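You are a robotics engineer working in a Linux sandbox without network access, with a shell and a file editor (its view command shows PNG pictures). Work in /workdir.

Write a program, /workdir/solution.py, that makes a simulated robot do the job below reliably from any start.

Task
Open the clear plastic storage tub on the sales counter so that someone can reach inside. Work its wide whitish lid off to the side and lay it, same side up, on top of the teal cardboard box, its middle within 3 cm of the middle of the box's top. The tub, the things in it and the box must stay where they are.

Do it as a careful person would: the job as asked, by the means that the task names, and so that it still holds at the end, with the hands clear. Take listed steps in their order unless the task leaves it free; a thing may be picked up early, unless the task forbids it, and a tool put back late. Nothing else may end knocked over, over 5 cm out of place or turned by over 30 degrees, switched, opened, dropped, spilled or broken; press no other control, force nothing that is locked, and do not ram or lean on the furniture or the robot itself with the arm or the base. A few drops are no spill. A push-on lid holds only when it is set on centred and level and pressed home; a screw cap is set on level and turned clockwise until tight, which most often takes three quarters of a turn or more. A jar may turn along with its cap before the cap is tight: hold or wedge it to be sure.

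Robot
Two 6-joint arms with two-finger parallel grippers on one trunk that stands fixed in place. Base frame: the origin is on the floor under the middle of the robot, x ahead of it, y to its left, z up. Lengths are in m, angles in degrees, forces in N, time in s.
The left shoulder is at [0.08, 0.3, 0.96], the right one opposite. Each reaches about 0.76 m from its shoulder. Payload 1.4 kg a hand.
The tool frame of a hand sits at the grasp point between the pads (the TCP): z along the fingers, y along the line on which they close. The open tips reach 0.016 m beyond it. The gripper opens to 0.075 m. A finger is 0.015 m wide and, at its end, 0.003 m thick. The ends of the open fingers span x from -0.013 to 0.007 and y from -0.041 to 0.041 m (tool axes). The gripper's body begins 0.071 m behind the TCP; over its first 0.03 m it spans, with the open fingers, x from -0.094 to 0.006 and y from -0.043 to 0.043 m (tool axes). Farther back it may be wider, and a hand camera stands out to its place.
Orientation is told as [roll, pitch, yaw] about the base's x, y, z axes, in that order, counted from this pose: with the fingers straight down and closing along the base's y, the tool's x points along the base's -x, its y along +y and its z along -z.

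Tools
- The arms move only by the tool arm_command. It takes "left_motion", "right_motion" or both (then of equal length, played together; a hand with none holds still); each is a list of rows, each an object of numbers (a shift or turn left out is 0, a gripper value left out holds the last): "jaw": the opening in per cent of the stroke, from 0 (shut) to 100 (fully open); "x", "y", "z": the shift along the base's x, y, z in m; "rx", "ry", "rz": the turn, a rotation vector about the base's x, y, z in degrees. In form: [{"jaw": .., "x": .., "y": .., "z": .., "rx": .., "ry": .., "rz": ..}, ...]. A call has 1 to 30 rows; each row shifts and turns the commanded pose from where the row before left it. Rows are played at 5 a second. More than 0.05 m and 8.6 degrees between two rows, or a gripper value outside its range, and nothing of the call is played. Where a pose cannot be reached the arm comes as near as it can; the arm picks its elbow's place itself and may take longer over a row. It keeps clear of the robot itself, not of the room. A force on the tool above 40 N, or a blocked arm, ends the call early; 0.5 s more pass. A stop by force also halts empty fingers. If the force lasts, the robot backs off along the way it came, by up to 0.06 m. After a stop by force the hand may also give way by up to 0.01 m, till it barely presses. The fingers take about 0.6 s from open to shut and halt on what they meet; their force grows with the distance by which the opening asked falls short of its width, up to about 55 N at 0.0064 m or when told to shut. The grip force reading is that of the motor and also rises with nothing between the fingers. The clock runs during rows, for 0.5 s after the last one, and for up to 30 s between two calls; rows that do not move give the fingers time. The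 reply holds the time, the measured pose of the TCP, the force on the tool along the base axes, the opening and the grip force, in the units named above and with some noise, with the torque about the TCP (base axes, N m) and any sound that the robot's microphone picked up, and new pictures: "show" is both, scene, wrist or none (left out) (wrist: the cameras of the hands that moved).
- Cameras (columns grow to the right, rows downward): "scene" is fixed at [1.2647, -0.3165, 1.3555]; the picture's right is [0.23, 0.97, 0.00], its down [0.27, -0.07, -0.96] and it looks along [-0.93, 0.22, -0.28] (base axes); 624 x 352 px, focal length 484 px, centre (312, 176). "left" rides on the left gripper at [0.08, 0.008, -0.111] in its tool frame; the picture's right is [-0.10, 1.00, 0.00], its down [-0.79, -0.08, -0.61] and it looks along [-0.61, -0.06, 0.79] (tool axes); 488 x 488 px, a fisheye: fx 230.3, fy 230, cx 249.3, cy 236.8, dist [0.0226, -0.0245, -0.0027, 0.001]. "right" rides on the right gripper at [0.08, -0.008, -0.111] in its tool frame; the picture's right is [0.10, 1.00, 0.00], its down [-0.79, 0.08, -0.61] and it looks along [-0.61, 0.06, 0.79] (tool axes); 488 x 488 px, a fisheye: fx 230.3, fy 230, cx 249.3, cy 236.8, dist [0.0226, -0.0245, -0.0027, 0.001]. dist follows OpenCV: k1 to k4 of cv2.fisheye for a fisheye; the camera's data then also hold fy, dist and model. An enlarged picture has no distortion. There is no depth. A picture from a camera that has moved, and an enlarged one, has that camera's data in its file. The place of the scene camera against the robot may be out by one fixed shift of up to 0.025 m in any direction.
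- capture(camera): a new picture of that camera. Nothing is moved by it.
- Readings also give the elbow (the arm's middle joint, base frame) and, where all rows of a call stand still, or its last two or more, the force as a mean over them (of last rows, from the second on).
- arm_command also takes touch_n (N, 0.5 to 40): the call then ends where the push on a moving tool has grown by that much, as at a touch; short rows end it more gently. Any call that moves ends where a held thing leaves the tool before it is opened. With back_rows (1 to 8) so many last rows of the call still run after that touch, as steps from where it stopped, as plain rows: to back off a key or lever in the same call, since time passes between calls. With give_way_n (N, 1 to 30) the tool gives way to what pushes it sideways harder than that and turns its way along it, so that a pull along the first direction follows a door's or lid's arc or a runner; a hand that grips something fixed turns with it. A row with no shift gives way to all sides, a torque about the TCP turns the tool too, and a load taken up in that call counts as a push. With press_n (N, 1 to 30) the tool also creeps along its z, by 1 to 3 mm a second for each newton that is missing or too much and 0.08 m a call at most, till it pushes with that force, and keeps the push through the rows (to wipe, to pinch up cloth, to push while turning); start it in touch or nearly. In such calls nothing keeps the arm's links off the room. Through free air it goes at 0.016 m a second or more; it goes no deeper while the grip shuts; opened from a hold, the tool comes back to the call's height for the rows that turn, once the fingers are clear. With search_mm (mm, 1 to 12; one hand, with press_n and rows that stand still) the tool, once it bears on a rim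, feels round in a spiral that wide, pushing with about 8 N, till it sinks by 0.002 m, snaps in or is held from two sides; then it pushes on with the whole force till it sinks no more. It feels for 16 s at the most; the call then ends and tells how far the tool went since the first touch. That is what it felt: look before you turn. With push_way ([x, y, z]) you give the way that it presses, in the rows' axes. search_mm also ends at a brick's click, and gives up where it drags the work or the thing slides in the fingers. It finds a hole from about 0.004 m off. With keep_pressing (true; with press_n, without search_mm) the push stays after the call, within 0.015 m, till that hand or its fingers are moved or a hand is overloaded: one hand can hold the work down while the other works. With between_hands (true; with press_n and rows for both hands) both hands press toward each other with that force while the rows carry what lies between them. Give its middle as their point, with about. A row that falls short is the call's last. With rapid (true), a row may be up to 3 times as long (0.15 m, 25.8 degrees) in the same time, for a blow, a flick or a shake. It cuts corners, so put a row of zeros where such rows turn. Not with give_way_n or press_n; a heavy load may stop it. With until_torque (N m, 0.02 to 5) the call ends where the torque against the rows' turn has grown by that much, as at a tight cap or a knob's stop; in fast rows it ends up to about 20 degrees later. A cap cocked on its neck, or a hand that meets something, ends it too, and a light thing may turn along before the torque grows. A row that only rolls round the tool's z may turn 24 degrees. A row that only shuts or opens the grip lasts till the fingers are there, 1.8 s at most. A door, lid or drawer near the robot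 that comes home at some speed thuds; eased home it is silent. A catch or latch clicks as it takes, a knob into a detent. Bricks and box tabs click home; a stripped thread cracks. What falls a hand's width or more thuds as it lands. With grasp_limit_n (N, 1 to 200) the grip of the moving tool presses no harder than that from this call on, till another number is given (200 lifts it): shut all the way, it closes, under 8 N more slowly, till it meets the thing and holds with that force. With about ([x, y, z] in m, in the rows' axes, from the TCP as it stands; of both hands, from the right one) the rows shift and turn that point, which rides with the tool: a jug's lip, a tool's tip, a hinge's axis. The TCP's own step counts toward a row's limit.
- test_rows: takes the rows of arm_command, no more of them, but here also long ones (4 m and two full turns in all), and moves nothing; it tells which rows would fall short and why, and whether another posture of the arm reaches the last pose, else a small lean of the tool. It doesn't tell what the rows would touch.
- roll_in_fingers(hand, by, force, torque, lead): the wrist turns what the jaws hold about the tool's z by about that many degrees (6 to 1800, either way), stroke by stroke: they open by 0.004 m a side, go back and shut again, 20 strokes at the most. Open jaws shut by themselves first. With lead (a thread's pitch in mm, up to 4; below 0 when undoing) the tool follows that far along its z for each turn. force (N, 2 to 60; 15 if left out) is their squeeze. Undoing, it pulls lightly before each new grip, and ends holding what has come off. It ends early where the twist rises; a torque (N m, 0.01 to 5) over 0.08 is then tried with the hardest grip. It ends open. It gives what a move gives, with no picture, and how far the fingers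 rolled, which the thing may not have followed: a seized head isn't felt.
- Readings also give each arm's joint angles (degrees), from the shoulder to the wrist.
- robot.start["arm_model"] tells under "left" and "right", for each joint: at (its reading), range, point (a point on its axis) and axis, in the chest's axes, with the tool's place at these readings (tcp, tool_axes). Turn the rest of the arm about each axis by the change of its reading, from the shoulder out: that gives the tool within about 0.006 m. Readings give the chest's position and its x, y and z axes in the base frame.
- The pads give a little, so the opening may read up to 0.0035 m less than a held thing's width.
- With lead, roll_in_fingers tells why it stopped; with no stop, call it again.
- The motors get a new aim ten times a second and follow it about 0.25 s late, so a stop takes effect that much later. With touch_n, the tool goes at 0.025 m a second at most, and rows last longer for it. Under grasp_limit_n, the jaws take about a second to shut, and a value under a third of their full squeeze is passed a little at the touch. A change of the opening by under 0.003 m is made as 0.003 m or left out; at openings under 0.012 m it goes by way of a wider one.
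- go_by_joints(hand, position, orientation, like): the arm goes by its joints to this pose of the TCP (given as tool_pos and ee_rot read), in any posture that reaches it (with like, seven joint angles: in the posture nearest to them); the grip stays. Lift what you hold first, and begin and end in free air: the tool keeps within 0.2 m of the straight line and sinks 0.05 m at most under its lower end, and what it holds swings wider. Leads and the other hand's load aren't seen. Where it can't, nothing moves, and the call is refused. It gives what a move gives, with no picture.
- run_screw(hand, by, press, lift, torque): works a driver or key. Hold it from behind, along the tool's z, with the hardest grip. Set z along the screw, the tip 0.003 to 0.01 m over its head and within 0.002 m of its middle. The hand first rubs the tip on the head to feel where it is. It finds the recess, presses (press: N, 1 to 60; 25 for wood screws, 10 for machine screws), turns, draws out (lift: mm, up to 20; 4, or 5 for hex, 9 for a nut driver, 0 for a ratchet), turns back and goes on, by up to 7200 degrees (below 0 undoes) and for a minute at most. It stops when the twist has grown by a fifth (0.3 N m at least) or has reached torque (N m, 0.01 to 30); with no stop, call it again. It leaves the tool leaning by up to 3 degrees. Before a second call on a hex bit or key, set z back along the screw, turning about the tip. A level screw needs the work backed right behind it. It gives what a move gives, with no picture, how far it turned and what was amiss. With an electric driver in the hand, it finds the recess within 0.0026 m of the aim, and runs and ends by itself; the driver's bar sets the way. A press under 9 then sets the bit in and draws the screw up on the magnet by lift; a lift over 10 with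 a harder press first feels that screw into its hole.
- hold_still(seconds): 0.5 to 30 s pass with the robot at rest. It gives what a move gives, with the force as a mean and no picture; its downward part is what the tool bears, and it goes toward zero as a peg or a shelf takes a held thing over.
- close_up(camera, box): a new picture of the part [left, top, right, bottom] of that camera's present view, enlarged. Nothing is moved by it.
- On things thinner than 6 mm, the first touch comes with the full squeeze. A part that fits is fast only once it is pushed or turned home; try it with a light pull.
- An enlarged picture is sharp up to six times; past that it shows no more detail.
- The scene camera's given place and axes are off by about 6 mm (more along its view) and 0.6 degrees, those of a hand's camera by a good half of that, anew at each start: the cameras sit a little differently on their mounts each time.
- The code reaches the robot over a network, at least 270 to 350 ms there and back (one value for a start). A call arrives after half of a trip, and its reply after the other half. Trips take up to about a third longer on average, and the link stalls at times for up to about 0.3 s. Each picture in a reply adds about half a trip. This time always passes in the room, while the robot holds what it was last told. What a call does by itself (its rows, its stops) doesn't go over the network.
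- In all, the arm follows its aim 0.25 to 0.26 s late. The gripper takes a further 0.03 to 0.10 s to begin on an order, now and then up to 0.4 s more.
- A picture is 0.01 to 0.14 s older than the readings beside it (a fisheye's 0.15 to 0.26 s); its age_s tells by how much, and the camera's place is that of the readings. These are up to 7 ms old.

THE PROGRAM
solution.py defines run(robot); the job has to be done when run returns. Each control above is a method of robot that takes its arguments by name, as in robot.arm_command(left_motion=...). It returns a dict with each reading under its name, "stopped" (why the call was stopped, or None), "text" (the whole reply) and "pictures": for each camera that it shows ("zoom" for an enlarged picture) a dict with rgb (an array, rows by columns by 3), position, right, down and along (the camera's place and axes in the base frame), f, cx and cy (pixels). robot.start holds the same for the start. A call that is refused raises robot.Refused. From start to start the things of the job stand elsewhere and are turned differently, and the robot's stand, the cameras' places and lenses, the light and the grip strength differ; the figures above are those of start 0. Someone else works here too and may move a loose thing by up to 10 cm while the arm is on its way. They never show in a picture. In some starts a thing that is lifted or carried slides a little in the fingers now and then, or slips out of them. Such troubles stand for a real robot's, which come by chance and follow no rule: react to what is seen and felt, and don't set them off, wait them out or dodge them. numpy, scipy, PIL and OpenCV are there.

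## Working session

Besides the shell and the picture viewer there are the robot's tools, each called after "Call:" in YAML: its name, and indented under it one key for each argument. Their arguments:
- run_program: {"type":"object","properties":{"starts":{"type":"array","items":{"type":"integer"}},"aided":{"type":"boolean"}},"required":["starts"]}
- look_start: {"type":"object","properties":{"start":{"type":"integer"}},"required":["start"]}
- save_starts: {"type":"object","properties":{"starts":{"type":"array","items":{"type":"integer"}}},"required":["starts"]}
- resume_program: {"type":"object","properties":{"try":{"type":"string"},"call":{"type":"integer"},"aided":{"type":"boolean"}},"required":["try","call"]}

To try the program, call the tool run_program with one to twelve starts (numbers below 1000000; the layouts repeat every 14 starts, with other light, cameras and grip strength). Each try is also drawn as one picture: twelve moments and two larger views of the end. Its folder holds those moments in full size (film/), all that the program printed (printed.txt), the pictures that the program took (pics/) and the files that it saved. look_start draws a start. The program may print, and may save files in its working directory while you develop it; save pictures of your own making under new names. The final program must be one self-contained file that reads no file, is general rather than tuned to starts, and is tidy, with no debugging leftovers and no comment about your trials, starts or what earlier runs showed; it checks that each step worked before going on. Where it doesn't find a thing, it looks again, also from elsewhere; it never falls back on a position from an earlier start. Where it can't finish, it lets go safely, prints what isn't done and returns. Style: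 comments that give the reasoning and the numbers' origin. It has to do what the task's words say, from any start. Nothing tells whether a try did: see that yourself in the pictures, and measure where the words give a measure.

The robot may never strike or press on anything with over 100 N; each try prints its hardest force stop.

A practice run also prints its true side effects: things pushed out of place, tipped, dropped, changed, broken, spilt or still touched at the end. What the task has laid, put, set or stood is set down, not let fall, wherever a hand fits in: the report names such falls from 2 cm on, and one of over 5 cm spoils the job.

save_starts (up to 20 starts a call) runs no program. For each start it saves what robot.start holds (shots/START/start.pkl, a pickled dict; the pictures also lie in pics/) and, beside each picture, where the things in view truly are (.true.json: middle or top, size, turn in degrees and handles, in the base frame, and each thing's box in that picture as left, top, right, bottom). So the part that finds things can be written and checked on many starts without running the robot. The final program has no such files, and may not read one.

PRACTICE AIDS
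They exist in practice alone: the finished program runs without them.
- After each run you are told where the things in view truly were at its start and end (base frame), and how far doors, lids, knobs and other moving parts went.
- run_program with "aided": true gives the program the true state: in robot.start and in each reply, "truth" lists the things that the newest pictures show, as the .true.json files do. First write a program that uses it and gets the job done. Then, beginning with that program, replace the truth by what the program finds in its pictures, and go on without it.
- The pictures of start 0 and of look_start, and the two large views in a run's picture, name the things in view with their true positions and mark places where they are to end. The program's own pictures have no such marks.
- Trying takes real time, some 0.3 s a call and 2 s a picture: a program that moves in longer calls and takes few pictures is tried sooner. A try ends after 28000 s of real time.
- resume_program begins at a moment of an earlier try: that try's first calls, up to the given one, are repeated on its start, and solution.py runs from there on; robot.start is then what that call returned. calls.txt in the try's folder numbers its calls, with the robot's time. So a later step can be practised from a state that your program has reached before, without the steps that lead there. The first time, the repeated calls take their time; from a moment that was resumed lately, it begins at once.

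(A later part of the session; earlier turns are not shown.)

Call:
run_program:
  starts: [9000,9001,9002,9003,9004,9005,9006,9007,9008,9009,9010,9011]

```text
start 9000: the program ran to its end; ended at 146 s after 72 calls; force stops 0; side effects: none; picture: runs/047_start9000/film.png
truly, at the start (base frame, m): storage tub lid middle [0.55, 0.2, 1.035], turned -90.0 degrees; quiz game box middle [0.587, -0.07, 0.975], turned 161.0 degrees; calculator middle [0.372, 0.46, 0.93], turned -85.0 degrees; clear storage tub middle [0.55, 0.2, 0.975], turned -90.0 degrees; bandana middle [0.481, -0.641, 0.92], its own corners [[0.336, -0.494, 0.921], [0.333, -0.775, 0.921], [0.617, -0.783, 0.921], [0.62, -0.501, 0.921]], 100% lying open
truly, at the end (base frame, m): storage tub lid middle [0.582, -0.069, 1.035], turned -122.0 degrees; quiz game box middle [0.587, -0.07, 0.975], turned 161.0 degrees; wooden block middle [0.533, 0.238, 0.979], turned -92.0 degrees; calculator middle [0.372, 0.46, 0.93], turned -85.0 degrees; wooden block middle [0.531, 0.207, 0.979], turned -92.0 degrees; desk sign middle [0.592, 0.217, 0.988], turned -95.0 degrees; bandana middle [0.481, -0.641, 0.92], its own corners [[0.336, -0.494, 0.921], [0.333, -0.775, 0.921], [0.617, -0.783, 0.921], [0.62, -0.501, 0.921]], 100% lying open; clear storage tub middle [0.55, 0.2, 0.975], turned -90.0 degrees
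Done: the lid lies on the box, 6 mm from its middle.

start 9001: the program ran to its end; ended at 128 s after 67 calls; force stops 0; side effects: none; picture: runs/047_start9001/film.png
truly, at the start (base frame, m): storage tub lid middle [0.55, 0.2, 1.035], turned -90.0 degrees; quiz game box middle [0.608, -0.109, 0.975], turned 83.0 degrees; calculator middle [0.386, 0.46, 0.93], turned -85.0 degrees; clear storage tub middle [0.55, 0.2, 0.975], turned -90.0 degrees; bandana middle [0.481, -0.641, 0.92], its own corners [[0.336, -0.494, 0.921], [0.333, -0.775, 0.921], [0.617, -0.783, 0.921], [0.62, -0.501, 0.921]], 100% lying open
truly, at the end (base frame, m): storage tub lid middle [0.609, -0.111, 1.035], turned -83.0 degrees; quiz game box middle [0.608, -0.109, 0.975], turned 82.0 degrees; calculator middle [0.386, 0.46, 0.93], turned -85.0 degrees; wooden block middle [0.533, 0.238, 0.979], turned -92.0 degrees; wooden block middle [0.531, 0.207, 0.979], turned -92.0 degrees; bandana middle [0.481, -0.641, 0.92], its own corners [[0.336, -0.494, 0.921], [0.333, -0.775, 0.921], [0.617, -0.783, 0.921], [0.62, -0.501, 0.921]], 100% lying open; desk sign middle [0.592, 0.217, 0.988], turned -95.0 degrees; clear storage tub middle [0.55, 0.2, 0.975], turned -90.0 degrees
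Done: the lid lies on the box, 2 mm from its middle.

start 9002: the program ran to its end; ended at 125 s after 66 calls; force stops 0; side effects: none; picture: runs/047_start9002/film.png
truly, at the start (base frame, m): storage tub lid middle [0.55, 0.15, 1.035], turned -90.0 degrees; quiz game box middle [0.584, -0.079, 0.975], turned 30.0 degrees; clear storage tub middle [0.55, 0.15, 0.975], turned -90.0 degrees; calculator middle [0.56, 0.41, 0.93], turned -85.0 degrees; bandana middle [0.481, -0.691, 0.92], its own corners [[0.336, -0.544, 0.921], [0.333, -0.825, 0.921], [0.617, -0.833, 0.921], [0.62, -0.551, 0.921]], 100% lying open; till cash drawer middle [0.345, 0.7, 0.956], slid to 0.0 (shut 0.0, open 0.3)
truly, at the end (base frame, m): storage tub lid middle [0.58, -0.082, 1.035], turned -91.0 degrees; quiz game box middle [0.584, -0.079, 0.975], turned 30.0 degrees; wooden block middle [0.533, 0.188, 0.979], turned -92.0 degrees; wooden block middle [0.531, 0.157, 0.979], turned -92.0 degrees; calculator middle [0.56, 0.41, 0.93], turned -85.0 degrees; desk sign middle [0.592, 0.167, 0.988], turned -95.0 degrees; bandana middle [0.481, -0.691, 0.92], its own corners [[0.336, -0.544, 0.921], [0.333, -0.825, 0.921], [0.617, -0.833, 0.921], [0.62, -0.551, 0.921]], 100% lying open; card stack middle [0.55, 0.17, 0.945], turned -90.0 degrees; clear storage tub middle [0.55, 0.15, 0.975], turned -90.0 degrees
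truly, parts that move: till cash drawer slides from 0 (shut) to 300 (open) mm: 0 at the start, 0 to 0 on the way, 0 at the end
Done: the lid lies on the box, 6 mm from its middle.

start 9003: the program ran to its end; ended at 136 s after 66 calls; force stops 0; side effects: none; picture: runs/047_start9003/film.png
truly, at the start (base frame, m): storage tub lid middle [0.55, 0.15, 1.035], turned -90.0 degrees; quiz game box middle [0.571, -0.126, 0.975], turned -142.0 degrees; calculator middle [0.355, 0.41, 0.93], turned -85.0 degrees; clear storage tub middle [0.55, 0.15, 0.975], turned -90.0 degrees; bandana middle [0.481, -0.691, 0.92], its own corners [[0.336, -0.544, 0.921], [0.333, -0.825, 0.921], [0.617, -0.833, 0.921], [0.62, -0.551, 0.921]], 100% lying open; till cash drawer middle [0.345, 0.7, 0.956], slid to 0.0 (shut 0.0, open 0.3)
truly, at the end (base frame, m): storage tub lid middle [0.571, -0.129, 1.035], turned -95.0 degrees; quiz game box middle [0.571, -0.126, 0.975], turned -142.0 degrees; calculator middle [0.355, 0.41, 0.93], turned -85.0 degrees; wooden block middle [0.533, 0.188, 0.979], turned -92.0 degrees; wooden block middle [0.531, 0.157, 0.979], turned -92.0 degrees; desk sign middle [0.592, 0.167, 0.988], turned -95.0 degrees; clear storage tub middle [0.55, 0.15, 0.975], turned -90.0 degrees; bandana middle [0.481, -0.691, 0.92], its own corners [[0.336, -0.544, 0.921], [0.333, -0.825, 0.921], [0.617, -0.833, 0.921], [0.62, -0.551, 0.921]], 100% lying open
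truly, parts that move: till cash drawer slides from 0 (shut) to 300 (open) mm: 0 at the start, 0 to 0 on the way, 0 at the end; till void key slides from 0 (shut) to 2 (open) mm: -0 at the start, -0 to -0 on the way, -0 at the end; till cash key slides from 0 (shut) to 2 (open) mm: -0 at the start, -0 to -0 on the way, -0 at the end; till five key slides from 0 (shut) to 2 (open) mm: -0 at the start, -0 to -0 on the way, -0 at the end; till one key slides from 0 (shut) to 2 (open) mm: -0 at the start, -0 to -0 on the way, -0 at the end
Done: the lid lies on the box, 3 mm from its middle.

start 9004: the program ran to its end; ended at 143 s after 64 calls; force stops 0; side effects: none; picture: runs/047_start9004/film.png
truly, at the start (base frame, m): storage tub lid middle [0.6, 0.15, 1.035], turned -90.0 degrees; quiz game box middle [0.626, -0.285, 0.975], turned 99.0 degrees; calculator middle [0.527, 0.41, 0.93], turned -85.0 degrees; till void key middle [0.416, 0.581, 1.096], slid to -0.0 (shut 0.0, open 0.002); clear storage tub middle [0.6, 0.15, 0.975], turned -90.0 degrees; bandana middle [0.531, -0.691, 0.92], its own corners [[0.386, -0.544, 0.921], [0.383, -0.825, 0.921], [0.667, -0.833, 0.921], [0.67, -0.551, 0.921]], 100% lying open; till cash drawer middle [0.395, 0.7, 0.956], slid to 0.0 (shut 0.0, open 0.3)
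truly, at the end (base frame, m): storage tub lid middle [0.638, -0.284, 1.035], turned -68.0 degrees; quiz game box middle [0.626, -0.285, 0.975], turned 99.0 degrees; calculator middle [0.527, 0.41, 0.93], turned -85.0 degrees; wooden block middle [0.583, 0.188, 0.979], turned -92.0 degrees; wooden block middle [0.581, 0.157, 0.979], turned -92.0 degrees; bandana middle [0.531, -0.691, 0.92], its own corners [[0.386, -0.544, 0.921], [0.383, -0.825, 0.921], [0.667, -0.833, 0.921], [0.67, -0.551, 0.921]], 100% lying open
truly, parts that move: till void key slides from 0 (shut) to 2 (open) mm: -0 at the start, -0 to -0 on the way, -0 at the end; till cash drawer slides from 0 (shut) to 300 (open) mm: 0 at the start, 0 to 0 on the way, 0 at the end
Done: the lid lies on the box, 11 mm from its middle.

start 9005: the program ran to its end; ended at 137 s after 65 calls; force stops 0; side effects: none; picture: runs/047_start9005/film.png
truly, at the start (base frame, m): storage tub lid middle [0.55, 0.15, 1.035], turned -90.0 degrees; quiz game box middle [0.556, -0.137, 0.975], turned 93.0 degrees; calculator middle [0.49, 0.41, 0.93], turned -85.0 degrees; clear storage tub middle [0.55, 0.15, 0.975], turned -90.0 degrees; bandana middle [0.481, -0.691, 0.92], its own corners [[0.336, -0.544, 0.921], [0.333, -0.825, 0.921], [0.617, -0.833, 0.921], [0.62, -0.551, 0.921]], 100% lying open; till cash drawer middle [0.345, 0.7, 0.956], slid to 0.0 (shut 0.0, open 0.3)
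truly, at the end (base frame, m): storage tub lid middle [0.557, -0.139, 1.035], turned -70.0 degrees; quiz game box middle [0.556, -0.137, 0.975], turned 93.0 degrees; calculator middle [0.49, 0.41, 0.93], turned -85.0 degrees; wooden block middle [0.533, 0.188, 0.979], turned -92.0 degrees; wooden block middle [0.531, 0.157, 0.979], turned -92.0 degrees; desk sign middle [0.592, 0.167, 0.988], turned -95.0 degrees; bandana middle [0.481, -0.691, 0.92], its own corners [[0.336, -0.544, 0.921], [0.333, -0.825, 0.921], [0.617, -0.833, 0.921], [0.62, -0.551, 0.921]], 100% lying open; card stack middle [0.55, 0.17, 0.945], turned -90.0 degrees; clear storage tub middle [0.55, 0.15, 0.975], turned -90.0 degrees
truly, parts that move: till cash drawer slides from 0 (shut) to 300 (open) mm: 0 at the start, 0 to 0 on the way, 0 at the end
Done: the lid lies on the box, 3 mm from its middle.

start 9006: the program ran to its end; ended at 127 s after 65 calls; force stops 0; side effects: none; picture: runs/047_start9006/film.png
truly, at the start (base frame, m): storage tub lid middle [0.6, 0.15, 1.035], turned -90.0 degrees; quiz game box middle [0.597, -0.272, 0.975], turned -139.0 degrees; calculator middle [0.5, 0.38, 0.93], turned -85.0 degrees; till void key middle [0.416, 0.581, 1.096], slid to -0.0 (shut 0.0, open 0.002); clear storage tub middle [0.6, 0.15, 0.975], turned -90.0 degrees; bandana middle [0.531, -0.691, 0.92], its own corners [[0.386, -0.544, 0.921], [0.383, -0.825, 0.921], [0.667, -0.833, 0.921], [0.67, -0.551, 0.921]], 100% lying open; till cash drawer middle [0.395, 0.7, 0.956], slid to 0.0 (shut 0.0, open 0.3)
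truly, at the end (base frame, m): storage tub lid middle [0.593, -0.28, 1.035], turned -92.0 degrees; quiz game box middle [0.597, -0.272, 0.975], turned -139.0 degrees; calculator middle [0.5, 0.38, 0.93], turned -85.0 degrees; wooden block middle [0.583, 0.188, 0.979], turned -92.0 degrees; wooden block middle [0.581, 0.157, 0.979], turned -92.0 degrees; desk sign middle [0.642, 0.167, 0.988], turned -95.0 degrees; card stack middle [0.6, 0.17, 0.945], turned -90.0 degrees; clear storage tub middle [0.6, 0.15, 0.975], turned -90.0 degrees; bandana middle [0.531, -0.691, 0.92], its own corners [[0.386, -0.544, 0.921], [0.383, -0.825, 0.921], [0.667, -0.833, 0.921], [0.67, -0.551, 0.921]], 100% lying open
truly, parts that move: till void key slides from 0 (shut) to 2 (open) mm: -0 at the start, -0 to -0 on the way, -0 at the end; till cash drawer slides from 0 (shut) to 300 (open) mm: 0 at the start, 0 to 0 on the way, 0 at the end
Done: the lid lies on the box, 10 mm from its middle.

start 9007: the program ran to its end; ended at 122 s after 64 calls; force stops 0; side effects: none; picture: runs/047_start9007/film.png
truly, at the start (base frame, m): storage tub lid middle [0.6, 0.2, 1.035], turned -90.0 degrees; quiz game box middle [0.603, -0.039, 0.975], turned -165.0 degrees; calculator middle [0.539, 0.46, 0.93], turned -85.0 degrees; clear storage tub middle [0.6, 0.2, 0.975], turned -90.0 degrees; bandana middle [0.531, -0.641, 0.92], its own corners [[0.386, -0.494, 0.921], [0.383, -0.775, 0.921], [0.667, -0.783, 0.921], [0.67, -0.501, 0.921]], 100% lying open
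truly, at the end (base frame, m): storage tub lid middle [0.599, -0.041, 1.035], turned -92.0 degrees; quiz game box middle [0.603, -0.039, 0.975], turned -165.0 degrees; wooden block middle [0.583, 0.238, 0.979], turned -92.0 degrees; calculator middle [0.539, 0.46, 0.93], turned -85.0 degrees; wooden block middle [0.581, 0.207, 0.979], turned -92.0 degrees; bandana middle [0.531, -0.641, 0.92], its own corners [[0.386, -0.494, 0.921], [0.383, -0.775, 0.921], [0.667, -0.783, 0.921], [0.67, -0.501, 0.921]], 100% lying open; desk sign middle [0.642, 0.217, 0.988], turned -95.0 degrees; clear storage tub middle [0.6, 0.2, 0.975], turned -90.0 degrees
truly, parts that move: till void key slides from 0 (shut) to 2 (open) mm: -0 at the start, -0 to -0 on the way, -0 at the end; till cash key slides from 0 (shut) to 2 (open) mm: -0 at the start, -0 to -0 on the way, -0 at the end; till five key slides from 0 (shut) to 2 (open) mm: -0 at the start, -0 to -0 on the way, -0 at the end; till one key slides from 0 (shut) to 2 (open) mm: -0 at the start, -0 to -0 on the way, -0 at the end
Done: the lid lies on the box, 5 mm from its middle.

start 9008: the program ran to its end; ended at 137 s after 71 calls; force stops 0; side effects: none; picture: runs/047_start9008/film.png
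truly, at the start (base frame, m): storage tub lid middle [0.55, 0.25, 1.035], turned -90.0 degrees; quiz game box middle [0.609, -0.239, 0.975], turned 34.0 degrees; calculator middle [0.45, 0.439, 0.93], turned -85.0 degrees; clear storage tub middle [0.55, 0.25, 0.975], turned -90.0 degrees; bandana middle [0.481, -0.591, 0.92], its own corners [[0.336, -0.444, 0.921], [0.333, -0.725, 0.921], [0.617, -0.733, 0.921], [0.62, -0.451, 0.921]], 100% lying open
truly, at the end (base frame, m): storage tub lid middle [0.61, -0.243, 1.035], turned -95.0 degrees; quiz game box middle [0.609, -0.239, 0.975], turned 34.0 degrees; wooden block middle [0.533, 0.288, 0.979], turned -92.0 degrees; wooden block middle [0.531, 0.257, 0.979], turned -92.0 degrees; bandana middle [0.481, -0.591, 0.92], its own corners [[0.336, -0.444, 0.921], [0.333, -0.725, 0.921], [0.617, -0.733, 0.921], [0.62, -0.451, 0.921]], 100% lying open; calculator middle [0.45, 0.439, 0.93], turned -85.0 degrees; desk sign middle [0.592, 0.267, 0.988], turned -95.0 degrees; clear storage tub middle [0.55, 0.25, 0.975], turned -90.0 degrees
truly, parts that move: till cash key slides from 0 (shut) to 2 (open) mm: -0 at the start, -0 to -0 on the way, -0 at the end; till void key slides from 0 (shut) to 2 (open) mm: -0 at the start, -0 to -0 on the way, -0 at the end
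Done: the lid lies on the box, 3 mm from its middle.

start 9009: the program ran to its end; ended at 145 s after 66 calls; force stops 0; side effects: none; picture: runs/047_start9009/film.png
truly, at the start (base frame, m): storage tub lid middle [0.6, 0.15, 1.035], turned -90.0 degrees; quiz game box middle [0.517, -0.097, 0.975], turned 114.0 degrees; calculator middle [0.457, 0.41, 0.93], turned -85.0 degrees; till void key middle [0.416, 0.581, 1.096], slid to -0.0 (shut 0.0, open 0.002); clear storage tub middle [0.6, 0.15, 0.975], turned -90.0 degrees; bandana middle [0.531, -0.691, 0.92], its own corners [[0.386, -0.544, 0.921], [0.383, -0.825, 0.921], [0.667, -0.833, 0.921], [0.67, -0.551, 0.921]], 100% lying open; till cash drawer middle [0.395, 0.7, 0.956], slid to 0.0 (shut 0.0, open 0.3)
truly, at the end (base frame, m): storage tub lid middle [0.509, -0.094, 1.035], turned -100.0 degrees; quiz game box middle [0.517, -0.097, 0.975], turned 114.0 degrees; calculator middle [0.457, 0.41, 0.93], turned -85.0 degrees; wooden block middle [0.583, 0.188, 0.979], turned -92.0 degrees; wooden block middle [0.581, 0.157, 0.979], turned -92.0 degrees; desk sign middle [0.642, 0.167, 0.988], turned -95.0 degrees; card stack middle [0.6, 0.17, 0.945], turned -90.0 degrees; bandana middle [0.531, -0.691, 0.92], its own corners [[0.386, -0.544, 0.921], [0.383, -0.825, 0.921], [0.667, -0.833, 0.921], [0.67, -0.551, 0.921]], 100% lying open; clear storage tub middle [0.6, 0.15, 0.975], turned -90.0 degrees
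truly, parts that move: till void key slides from 0 (shut) to 2 (open) mm: -0 at the start, -0 to -0 on the way, -0 at the end; till cash drawer slides from 0 (shut) to 300 (open) mm: 0 at the start, 0 to 0 on the way, 0 at the end
Done: the lid lies on the box, 8 mm from its middle.

start 9010: the program ran to its end; ended at 134 s after 65 calls; force stops 0; side effects: none; picture: runs/047_start9010/film.png
truly, at the start (base frame, m): storage tub lid middle [0.55, 0.15, 1.035], turned -90.0 degrees; quiz game box middle [0.567, -0.215, 0.975], turned -56.0 degrees; calculator middle [0.385, 0.41, 0.93], turned -85.0 degrees; clear storage tub middle [0.55, 0.15, 0.975], turned -90.0 degrees; bandana middle [0.481, -0.691, 0.92], its own corners [[0.336, -0.544, 0.921], [0.333, -0.825, 0.921], [0.617, -0.833, 0.921], [0.62, -0.551, 0.921]], 100% lying open; till cash drawer middle [0.345, 0.7, 0.956], slid to 0.0 (shut 0.0, open 0.3)
truly, at the end (base frame, m): storage tub lid middle [0.556, -0.224, 1.035], turned -99.0 degrees; quiz game box middle [0.567, -0.215, 0.975], turned -56.0 degrees; calculator middle [0.385, 0.41, 0.93], turned -85.0 degrees; wooden block middle [0.533, 0.188, 0.979], turned -92.0 degrees; wooden block middle [0.531, 0.157, 0.979], turned -92.0 degrees; desk sign middle [0.592, 0.167, 0.988], turned -95.0 degrees; clear storage tub middle [0.55, 0.15, 0.975], turned -90.0 degrees; bandana middle [0.481, -0.691, 0.92], its own corners [[0.336, -0.544, 0.921], [0.333, -0.825, 0.921], [0.617, -0.833, 0.921], [0.62, -0.551, 0.921]], 100% lying open
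truly, parts that move: till cash drawer slides from 0 (shut) to 300 (open) mm: 0 at the start, 0 to 0 on the way, 0 at the end
Done: the lid lies on the box, 15 mm from its middle.

start 9011: the program ran to its end; ended at 121 s after 64 calls; force stops 0; side effects: none; picture: runs/047_start9011/film.png
truly, at the start (base frame, m): storage tub lid middle [0.55, 0.15, 1.035], turned -90.0 degrees; quiz game box middle [0.537, -0.113, 0.975], turned 43.0 degrees; calculator middle [0.45, 0.366, 0.93], turned -85.0 degrees; clear storage tub middle [0.55, 0.15, 0.975], turned -90.0 degrees; bandana middle [0.481, -0.691, 0.92], its own corners [[0.336, -0.544, 0.921], [0.333, -0.825, 0.921], [0.617, -0.833, 0.921], [0.62, -0.551, 0.921]], 100% lying open; till cash drawer middle [0.345, 0.7, 0.956], slid to 0.0 (shut 0.0, open 0.3)
truly, at the end (base frame, m): storage tub lid middle [0.537, -0.106, 1.035], turned -95.0 degrees; quiz game box middle [0.537, -0.113, 0.975], turned 43.0 degrees; calculator middle [0.45, 0.366, 0.93], turned -85.0 degrees; wooden block middle [0.533, 0.188, 0.979], turned -92.0 degrees; wooden block middle [0.531, 0.157, 0.979], turned -92.0 degrees; desk sign middle [0.592, 0.167, 0.988], turned -95.0 degrees; bandana middle [0.481, -0.691, 0.92], its own corners [[0.336, -0.544, 0.921], [0.333, -0.825, 0.921], [0.617, -0.833, 0.921], [0.62, -0.551, 0.921]], 100% lying open; clear storage tub middle [0.55, 0.15, 0.975], turned -90.0 degrees
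truly, parts that move: till cash drawer slides from 0 (shut) to 300 (open) mm: 0 at the start, 0 to 0 on the way, 0 at the end; till cash key slides from 0 (shut) to 2 (open) mm: -0 at the start, -0 to -0 on the way, -0 at the end; till void key slides from 0 (shut) to 2 (open) mm: -0 at the start, -0 to -0 on the way, -0 at the end
Done: the lid lies on the box, 8 mm from its middle.
```

View /workdir/runs/047_start9010/film.png

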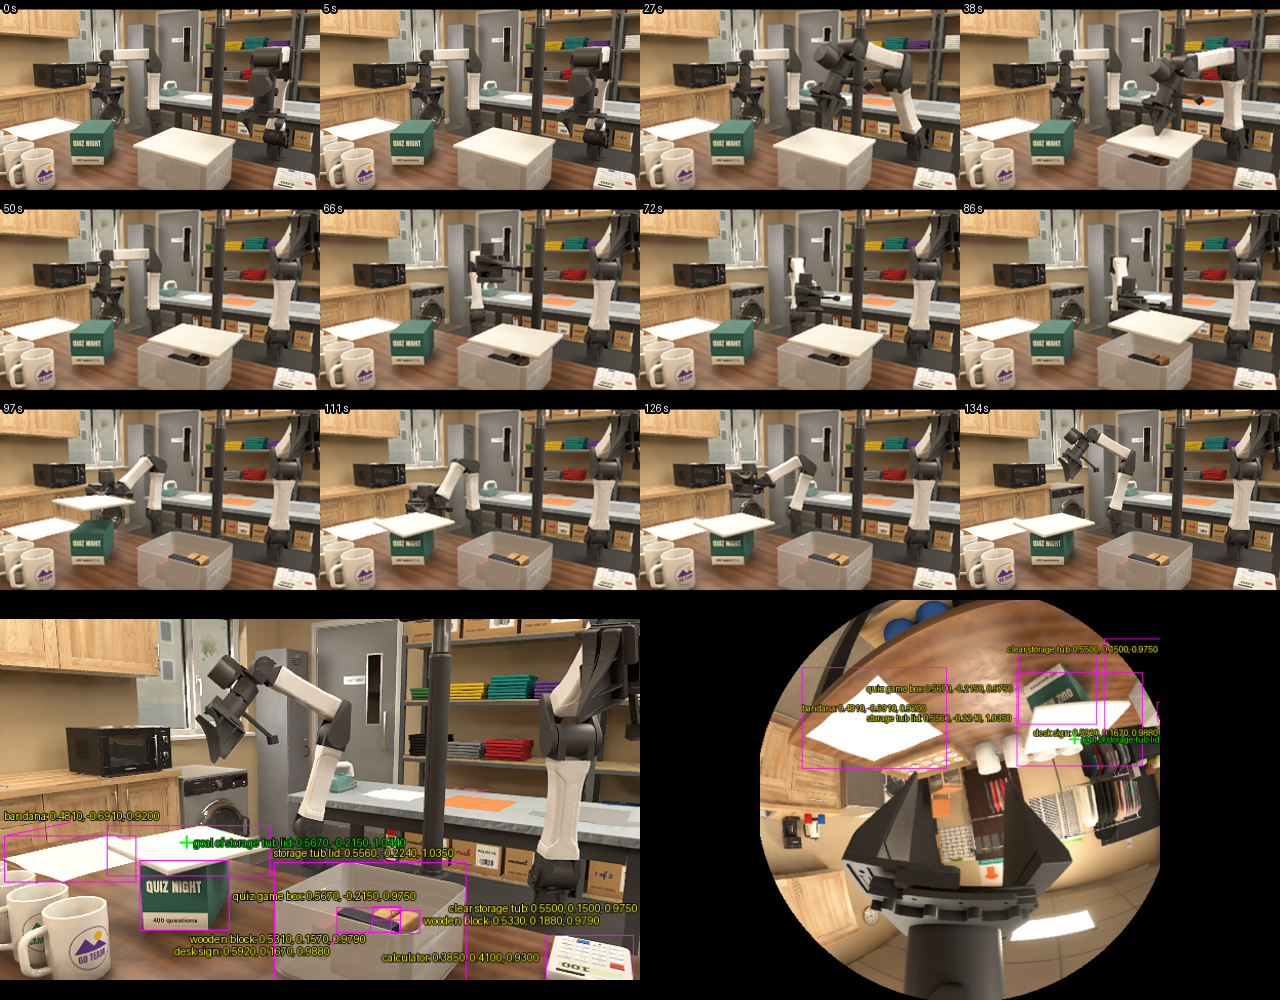

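Call:
run_program:
  starts: [9012,9013,41207,93518,167342,281976,359011,470285,592633,718459,846120,937774]

```text
start 9012: the program ran to its end; ended at 130 s after 66 calls; force stops 0; side effects: none; picture: runs/048_start9012/film.png
truly, at the start (base frame, m): storage tub lid middle [0.55, 0.15, 1.035], turned -90.0 degrees; quiz game box middle [0.569, -0.18, 0.975], turned 51.0 degrees; calculator middle [0.377, 0.41, 0.93], turned -85.0 degrees; clear storage tub middle [0.55, 0.15, 0.975], turned -90.0 degrees; bandana middle [0.481, -0.691, 0.92], its own corners [[0.336, -0.544, 0.921], [0.333, -0.825, 0.921], [0.617, -0.833, 0.921], [0.62, -0.551, 0.921]], 100% lying open; till cash drawer middle [0.345, 0.7, 0.956], slid to 0.0 (shut 0.0, open 0.3)
truly, at the end (base frame, m): storage tub lid middle [0.571, -0.18, 1.035], turned -91.0 degrees; quiz game box middle [0.569, -0.18, 0.975], turned 51.0 degrees; calculator middle [0.377, 0.41, 0.93], turned -85.0 degrees; wooden block middle [0.533, 0.188, 0.979], turned -92.0 degrees; wooden block middle [0.531, 0.157, 0.979], turned -92.0 degrees; desk sign middle [0.592, 0.167, 0.988], turned -95.0 degrees; card stack middle [0.55, 0.17, 0.945], turned -90.0 degrees; clear storage tub middle [0.55, 0.15, 0.975], turned -90.0 degrees; bandana middle [0.481, -0.691, 0.92], its own corners [[0.336, -0.544, 0.921], [0.333, -0.825, 0.921], [0.617, -0.833, 0.921], [0.62, -0.551, 0.921]], 100% lying open
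truly, parts that move: till cash drawer slides from 0 (shut) to 300 (open) mm: 0 at the start, 0 to 0 on the way, 0 at the end; till cash key slides from 0 (shut) to 2 (open) mm: -0 at the start, -0 to -0 on the way, -0 at the end
Done: the lid lies on the box, 1 mm from its middle.

start 9013: the program ran to its end; ended at 149 s after 68 calls; force stops 0; side effects: none; picture: runs/048_start9013/film.png
truly, at the start (base frame, m): storage tub lid middle [0.55, 0.15, 1.035], turned -90.0 degrees; quiz game box middle [0.445, -0.103, 0.975], turned -93.0 degrees; calculator middle [0.39, 0.41, 0.93], turned -85.0 degrees; clear storage tub middle [0.55, 0.15, 0.975], turned -90.0 degrees; bandana middle [0.481, -0.691, 0.92], its own corners [[0.336, -0.544, 0.921], [0.333, -0.825, 0.921], [0.617, -0.833, 0.921], [0.62, -0.551, 0.921]], 100% lying open; till cash drawer middle [0.345, 0.7, 0.956], slid to 0.0 (shut 0.0, open 0.3)
truly, at the end (base frame, m): storage tub lid middle [0.445, -0.108, 1.035], turned -70.0 degrees; quiz game box middle [0.445, -0.103, 0.975], turned -93.0 degrees; calculator middle [0.39, 0.41, 0.93], turned -85.0 degrees; wooden block middle [0.533, 0.188, 0.979], turned -92.0 degrees; wooden block middle [0.531, 0.157, 0.979], turned -92.0 degrees; desk sign middle [0.592, 0.167, 0.988], turned -95.0 degrees; clear storage tub middle [0.55, 0.15, 0.975], turned -90.0 degrees; bandana middle [0.481, -0.691, 0.92], its own corners [[0.336, -0.544, 0.921], [0.333, -0.825, 0.921], [0.617, -0.833, 0.921], [0.62, -0.551, 0.921]], 100% lying open
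truly, parts that move: till cash drawer slides from 0 (shut) to 300 (open) mm: 0 at the start, 0 to 0 on the way, 0 at the end
Done: the lid lies on the box, 7 mm from its middle.

start 41207: the program ran to its end; ended at 139 s after 66 calls; force stops 0; side effects: none; picture: runs/048_start41207/film.png
truly, at the start (base frame, m): storage tub lid middle [0.6, 0.2, 1.035], turned -90.0 degrees; quiz game box middle [0.603, -0.039, 0.975], turned -165.0 degrees; calculator middle [0.539, 0.46, 0.93], turned -85.0 degrees; clear storage tub middle [0.6, 0.2, 0.975], turned -90.0 degrees; bandana middle [0.531, -0.641, 0.92], its own corners [[0.386, -0.494, 0.921], [0.383, -0.775, 0.921], [0.667, -0.783, 0.921], [0.67, -0.501, 0.921]], 100% lying open
truly, at the end (base frame, m): storage tub lid middle [0.599, -0.045, 1.035], turned -94.0 degrees; quiz game box middle [0.603, -0.039, 0.975], turned -165.0 degrees; wooden block middle [0.583, 0.238, 0.979], turned -92.0 degrees; calculator middle [0.539, 0.46, 0.93], turned -85.0 degrees; wooden block middle [0.581, 0.207, 0.979], turned -92.0 degrees; bandana middle [0.531, -0.641, 0.92], its own corners [[0.386, -0.494, 0.921], [0.383, -0.775, 0.921], [0.667, -0.783, 0.921], [0.67, -0.501, 0.921]], 100% lying open; desk sign middle [0.642, 0.217, 0.988], turned -95.0 degrees; clear storage tub middle [0.6, 0.2, 0.975], turned -90.0 degrees; card stack middle [0.6, 0.22, 0.945], turned -90.0 degrees
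truly, parts that move: till void key slides from 0 (shut) to 2 (open) mm: -0 at the start, -0 to -0 on the way, -0 at the end; till cash key slides from 0 (shut) to 2 (open) mm: -0 at the start, -0 to -0 on the way, -0 at the end
Done: the lid lies on the box, 8 mm from its middle.

start 93518: the program ran to its end; ended at 131 s after 64 calls; force stops 0; side effects: none; picture: runs/048_start93518/film.png
truly, at the start (base frame, m): storage tub lid middle [0.55, 0.2, 1.035], turned -90.0 degrees; quiz game box middle [0.587, -0.07, 0.975], turned 161.0 degrees; calculator middle [0.372, 0.46, 0.93], turned -85.0 degrees; clear storage tub middle [0.55, 0.2, 0.975], turned -90.0 degrees; bandana middle [0.481, -0.641, 0.92], its own corners [[0.336, -0.494, 0.921], [0.333, -0.775, 0.921], [0.617, -0.783, 0.921], [0.62, -0.501, 0.921]], 100% lying open
truly, at the end (base frame, m): storage tub lid middle [0.582, -0.075, 1.035], turned -121.0 degrees; quiz game box middle [0.587, -0.07, 0.975], turned 161.0 degrees; till void key middle [0.366, 0.631, 1.096], slid to -0.0 (shut 0.0, open 0.002); till cash key middle [0.297, 0.631, 1.074], slid to -0.0 (shut 0.0, open 0.002); wooden block middle [0.533, 0.238, 0.979], turned -92.0 degrees; calculator middle [0.372, 0.46, 0.93], turned -85.0 degrees; desk sign middle [0.592, 0.217, 0.988], turned -95.0 degrees; bandana middle [0.481, -0.641, 0.92], its own corners [[0.336, -0.494, 0.921], [0.333, -0.775, 0.921], [0.617, -0.783, 0.921], [0.62, -0.501, 0.921]], 100% lying open; clear storage tub middle [0.55, 0.2, 0.975], turned -90.0 degrees
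truly, parts that move: till cash key slides from 0 (shut) to 2 (open) mm: -0 at the start, -0 to -0 on the way, -0 at the end; till void key slides from 0 (shut) to 2 (open) mm: -0 at the start, -0 to -0 on the way, -0 at the end
Done: the lid lies on the box, 6 mm from its middle.

start 167342: the program ran to its end; ended at 130 s after 62 calls; force stops 0; side effects: none; picture: runs/048_start167342/film.png
truly, at the start (base frame, m): storage tub lid middle [0.55, 0.15, 1.035], turned -90.0 degrees; quiz game box middle [0.584, -0.079, 0.975], turned 30.0 degrees; clear storage tub middle [0.55, 0.15, 0.975], turned -90.0 degrees; calculator middle [0.56, 0.41, 0.93], turned -85.0 degrees; bandana middle [0.481, -0.691, 0.92], its own corners [[0.336, -0.544, 0.921], [0.333, -0.825, 0.921], [0.617, -0.833, 0.921], [0.62, -0.551, 0.921]], 100% lying open; till cash drawer middle [0.345, 0.7, 0.956], slid to 0.0 (shut 0.0, open 0.3)
truly, at the end (base frame, m): storage tub lid middle [0.582, -0.085, 1.035], turned -91.0 degrees; quiz game box middle [0.584, -0.079, 0.975], turned 30.0 degrees; wooden block middle [0.533, 0.188, 0.979], turned -92.0 degrees; calculator middle [0.56, 0.41, 0.93], turned -85.0 degrees; wooden block middle [0.531, 0.157, 0.979], turned -92.0 degrees; desk sign middle [0.592, 0.167, 0.988], turned -95.0 degrees; bandana middle [0.481, -0.691, 0.92], its own corners [[0.336, -0.544, 0.921], [0.333, -0.825, 0.921], [0.617, -0.833, 0.921], [0.62, -0.551, 0.921]], 100% lying open; clear storage tub middle [0.55, 0.15, 0.975], turned -90.0 degrees
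truly, parts that move: till cash drawer slides from 0 (shut) to 300 (open) mm: 0 at the start, 0 to 0 on the way, 0 at the end; till void key slides from 0 (shut) to 2 (open) mm: -0 at the start, -0 to -0 on the way, -0 at the end; till cash key slides from 0 (shut) to 2 (open) mm: -0 at the start, -0 to -0 on the way, -0 at the end
Done: the lid lies on the box, 7 mm from its middle.

start 281976: the program ran to its end; ended at 185 s after 82 calls; force stops 0; side effects: none; picture: runs/048_start281976/film.png
truly, at the start (base frame, m): storage tub lid middle [0.6, 0.15, 1.035], turned -90.0 degrees; quiz game box middle [0.626, -0.285, 0.975], turned 99.0 degrees; calculator middle [0.527, 0.41, 0.93], turned -85.0 degrees; till void key middle [0.416, 0.581, 1.096], slid to -0.0 (shut 0.0, open 0.002); clear storage tub middle [0.6, 0.15, 0.975], turned -90.0 degrees; bandana middle [0.531, -0.691, 0.92], its own corners [[0.386, -0.544, 0.921], [0.383, -0.825, 0.921], [0.667, -0.833, 0.921], [0.67, -0.551, 0.921]], 100% lying open; till cash drawer middle [0.395, 0.7, 0.956], slid to 0.0 (shut 0.0, open 0.3)
truly, at the end (base frame, m): storage tub lid middle [0.632, -0.285, 1.035], turned -66.0 degrees; quiz game box middle [0.626, -0.285, 0.975], turned 99.0 degrees; calculator middle [0.527, 0.41, 0.93], turned -85.0 degrees; wooden block middle [0.583, 0.188, 0.979], turned -92.0 degrees; wooden block middle [0.581, 0.157, 0.979], turned -92.0 degrees; bandana middle [0.531, -0.691, 0.92], its own corners [[0.386, -0.544, 0.921], [0.383, -0.825, 0.921], [0.667, -0.833, 0.921], [0.67, -0.551, 0.921]], 100% lying open
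truly, parts that move: till void key slides from 0 (shut) to 2 (open) mm: -0 at the start, -0 to -0 on the way, -0 at the end; till cash drawer slides from 0 (shut) to 300 (open) mm: 0 at the start, 0 to 0 on the way, 0 at the end
Looking again, as the lid does not follow the fingertips.
Done: the lid lies on the box, 7 mm from its middle.

start 359011: the program ran to its end; ended at 129 s after 62 calls; force stops 0; side effects: none; picture: runs/048_start359011/film.png
truly, at the start (base frame, m): storage tub lid middle [0.55, 0.15, 1.035], turned -90.0 degrees; quiz game box middle [0.537, -0.113, 0.975], turned 43.0 degrees; calculator middle [0.45, 0.366, 0.93], turned -85.0 degrees; clear storage tub middle [0.55, 0.15, 0.975], turned -90.0 degrees; bandana middle [0.481, -0.691, 0.92], its own corners [[0.336, -0.544, 0.921], [0.333, -0.825, 0.921], [0.617, -0.833, 0.921], [0.62, -0.551, 0.921]], 100% lying open; till cash drawer middle [0.345, 0.7, 0.956], slid to 0.0 (shut 0.0, open 0.3)
truly, at the end (base frame, m): storage tub lid middle [0.536, -0.112, 1.035], turned -94.0 degrees; quiz game box middle [0.537, -0.113, 0.975], turned 43.0 degrees; calculator middle [0.45, 0.366, 0.93], turned -85.0 degrees; wooden block middle [0.533, 0.188, 0.979], turned -92.0 degrees; wooden block middle [0.531, 0.157, 0.979], turned -92.0 degrees; desk sign middle [0.592, 0.167, 0.988], turned -95.0 degrees; bandana middle [0.481, -0.691, 0.92], its own corners [[0.336, -0.544, 0.921], [0.333, -0.825, 0.921], [0.617, -0.833, 0.921], [0.62, -0.551, 0.921]], 100% lying open; card stack middle [0.55, 0.17, 0.945], turned -90.0 degrees; clear storage tub middle [0.55, 0.15, 0.975], turned -90.0 degrees
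truly, parts that move: till cash drawer slides from 0 (shut) to 300 (open) mm: 0 at the start, 0 to 0 on the way, 0 at the end
Done: the lid lies on the box, 2 mm from its middle.

start 470285: the program ran to its end; ended at 131 s after 62 calls; force stops 0; side effects: none; picture: runs/048_start470285/film.png
truly, at the start (base frame, m): storage tub lid middle [0.55, 0.15, 1.035], turned -90.0 degrees; quiz game box middle [0.445, -0.103, 0.975], turned -93.0 degrees; calculator middle [0.39, 0.41, 0.93], turned -85.0 degrees; clear storage tub middle [0.55, 0.15, 0.975], turned -90.0 degrees; bandana middle [0.481, -0.691, 0.92], its own corners [[0.336, -0.544, 0.921], [0.333, -0.825, 0.921], [0.617, -0.833, 0.921], [0.62, -0.551, 0.921]], 100% lying open; till cash drawer middle [0.345, 0.7, 0.956], slid to 0.0 (shut 0.0, open 0.3)
truly, at the end (base frame, m): storage tub lid middle [0.438, -0.111, 1.035], turned -65.0 degrees; quiz game box middle [0.445, -0.103, 0.975], turned -93.0 degrees; calculator middle [0.39, 0.41, 0.93], turned -85.0 degrees; wooden block middle [0.533, 0.188, 0.979], turned -92.0 degrees; wooden block middle [0.531, 0.157, 0.979], turned -92.0 degrees; desk sign middle [0.592, 0.167, 0.988], turned -95.0 degrees; card stack middle [0.55, 0.17, 0.945], turned -90.0 degrees; clear storage tub middle [0.55, 0.15, 0.975], turned -90.0 degrees; bandana middle [0.481, -0.691, 0.92], its own corners [[0.336, -0.544, 0.921], [0.333, -0.825, 0.921], [0.617, -0.833, 0.921], [0.62, -0.551, 0.921]], 100% lying open
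truly, parts that move: till cash drawer slides from 0 (shut) to 300 (open) mm: 0 at the start, 0 to 0 on the way, 0 at the end
Done: the lid lies on the box, 11 mm from its middle.

start 592633: the program ran to its end; ended at 130 s after 64 calls; force stops 0; side effects: none; picture: runs/048_start592633/film.png
truly, at the start (base frame, m): storage tub lid middle [0.55, 0.2, 1.035], turned -90.0 degrees; quiz game box middle [0.608, -0.109, 0.975], turned 83.0 degrees; calculator middle [0.386, 0.46, 0.93], turned -85.0 degrees; clear storage tub middle [0.55, 0.2, 0.975], turned -90.0 degrees; bandana middle [0.481, -0.641, 0.92], its own corners [[0.336, -0.494, 0.921], [0.333, -0.775, 0.921], [0.617, -0.783, 0.921], [0.62, -0.501, 0.921]], 100% lying open
truly, at the end (base frame, m): storage tub lid middle [0.607, -0.109, 1.035], turned -84.0 degrees; quiz game box middle [0.608, -0.109, 0.975], turned 82.0 degrees; calculator middle [0.386, 0.46, 0.93], turned -85.0 degrees; wooden block middle [0.533, 0.238, 0.979], turned -92.0 degrees; wooden block middle [0.531, 0.207, 0.979], turned -92.0 degrees; bandana middle [0.481, -0.641, 0.92], its own corners [[0.336, -0.494, 0.921], [0.333, -0.775, 0.921], [0.617, -0.783, 0.921], [0.62, -0.501, 0.921]], 100% lying open; desk sign middle [0.592, 0.217, 0.988], turned -95.0 degrees; clear storage tub middle [0.55, 0.2, 0.975], turned -90.0 degrees; card stack middle [0.55, 0.22, 0.945], turned -90.0 degrees; note block middle [0.55, 0.135, 0.949], turned -90.0 degrees
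Done: the lid lies on the box, 1 mm from its middle.

start 718459: the program ran to its end; ended at 151 s after 65 calls; force stops 0; side effects: none; picture: runs/048_start718459/film.png
truly, at the start (base frame, m): storage tub lid middle [0.6, 0.15, 1.035], turned -90.0 degrees; quiz game box middle [0.517, -0.097, 0.975], turned 114.0 degrees; calculator middle [0.457, 0.41, 0.93], turned -85.0 degrees; till void key middle [0.416, 0.581, 1.096], slid to -0.0 (shut 0.0, open 0.002); clear storage tub middle [0.6, 0.15, 0.975], turned -90.0 degrees; bandana middle [0.531, -0.691, 0.92], its own corners [[0.386, -0.544, 0.921], [0.383, -0.825, 0.921], [0.667, -0.833, 0.921], [0.67, -0.551, 0.921]], 100% lying open; till cash drawer middle [0.395, 0.7, 0.956], slid to 0.0 (shut 0.0, open 0.3)
truly, at the end (base frame, m): storage tub lid middle [0.511, -0.092, 1.035], turned -101.0 degrees; quiz game box middle [0.517, -0.097, 0.975], turned 114.0 degrees; calculator middle [0.457, 0.41, 0.93], turned -85.0 degrees; wooden block middle [0.583, 0.188, 0.979], turned -92.0 degrees; wooden block middle [0.581, 0.157, 0.979], turned -92.0 degrees; desk sign middle [0.642, 0.167, 0.988], turned -95.0 degrees; bandana middle [0.531, -0.691, 0.92], its own corners [[0.386, -0.544, 0.921], [0.383, -0.825, 0.921], [0.667, -0.833, 0.921], [0.67, -0.551, 0.921]], 100% lying open; card stack middle [0.6, 0.17, 0.945], turned -90.0 degrees; clear storage tub middle [0.6, 0.15, 0.975], turned -90.0 degrees
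truly, parts that move: till void key slides from 0 (shut) to 2 (open) mm: -0 at the start, -0 to -0 on the way, -0 at the end; till cash drawer slides from 0 (shut) to 300 (open) mm: 0 at the start, 0 to 0 on the way, 0 at the end; till cash key slides from 0 (shut) to 2 (open) mm: -0 at the start, -0 to -0 on the way, -0 at the end
Done: the lid lies on the box, 9 mm from its middle.

start 846120: the program ran to its end; ended at 149 s after 66 calls; force stops 0; side effects: none; picture: runs/048_start846120/film.png
truly, at the start (base frame, m): storage tub lid middle [0.6, 0.15, 1.035], turned -90.0 degrees; quiz game box middle [0.626, -0.285, 0.975], turned 99.0 degrees; calculator middle [0.527, 0.41, 0.93], turned -85.0 degrees; till void key middle [0.416, 0.581, 1.096], slid to -0.0 (shut 0.0, open 0.002); clear storage tub middle [0.6, 0.15, 0.975], turned -90.0 degrees; bandana middle [0.531, -0.691, 0.92], its own corners [[0.386, -0.544, 0.921], [0.383, -0.825, 0.921], [0.667, -0.833, 0.921], [0.67, -0.551, 0.921]], 100% lying open; till cash drawer middle [0.395, 0.7, 0.956], slid to 0.0 (shut 0.0, open 0.3)
truly, at the end (base frame, m): storage tub lid middle [0.625, -0.285, 1.035], turned -69.0 degrees; quiz game box middle [0.626, -0.285, 0.975], turned 99.0 degrees; calculator middle [0.527, 0.41, 0.93], turned -85.0 degrees; wooden block middle [0.583, 0.188, 0.979], turned -92.0 degrees; wooden block middle [0.581, 0.157, 0.979], turned -92.0 degrees; bandana middle [0.531, -0.691, 0.92], its own corners [[0.386, -0.544, 0.921], [0.383, -0.825, 0.921], [0.667, -0.833, 0.921], [0.67, -0.551, 0.921]], 100% lying open
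truly, parts that move: till void key slides from 0 (shut) to 2 (open) mm: -0 at the start, -0 to -0 on the way, -0 at the end; till cash drawer slides from 0 (shut) to 300 (open) mm: 0 at the start, 0 to 0 on the way, 0 at the end
Done: the lid lies on the box, 2 mm from its middle.

start 937774: the program ran to its end; ended at 134 s after 63 calls; force stops 0; side effects: none; picture: runs/048_start937774/film.png
truly, at the start (base frame, m): storage tub lid middle [0.55, 0.2, 1.035], turned -90.0 degrees; quiz game box middle [0.587, -0.07, 0.975], turned 161.0 degrees; calculator middle [0.372, 0.46, 0.93], turned -85.0 degrees; clear storage tub middle [0.55, 0.2, 0.975], turned -90.0 degrees; bandana middle [0.481, -0.641, 0.92], its own corners [[0.336, -0.494, 0.921], [0.333, -0.775, 0.921], [0.617, -0.783, 0.921], [0.62, -0.501, 0.921]], 100% lying open
truly, at the end (base frame, m): storage tub lid middle [0.585, -0.072, 1.035], turned -126.0 degrees; quiz game box middle [0.587, -0.07, 0.975], turned 161.0 degrees; wooden block middle [0.533, 0.238, 0.979], turned -92.0 degrees; calculator middle [0.372, 0.46, 0.93], turned -85.0 degrees; wooden block middle [0.531, 0.207, 0.979], turned -92.0 degrees; desk sign middle [0.592, 0.217, 0.988], turned -95.0 degrees; bandana middle [0.481, -0.641, 0.92], its own corners [[0.336, -0.494, 0.921], [0.333, -0.775, 0.921], [0.617, -0.783, 0.921], [0.62, -0.501, 0.921]], 100% lying open; clear storage tub middle [0.55, 0.2, 0.975], turned -90.0 degrees; card stack middle [0.55, 0.22, 0.945], turned -90.0 degrees; note block middle [0.55, 0.135, 0.949], turned -90.0 degrees
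Done: the lid lies on the box, 3 mm from its middle.
```

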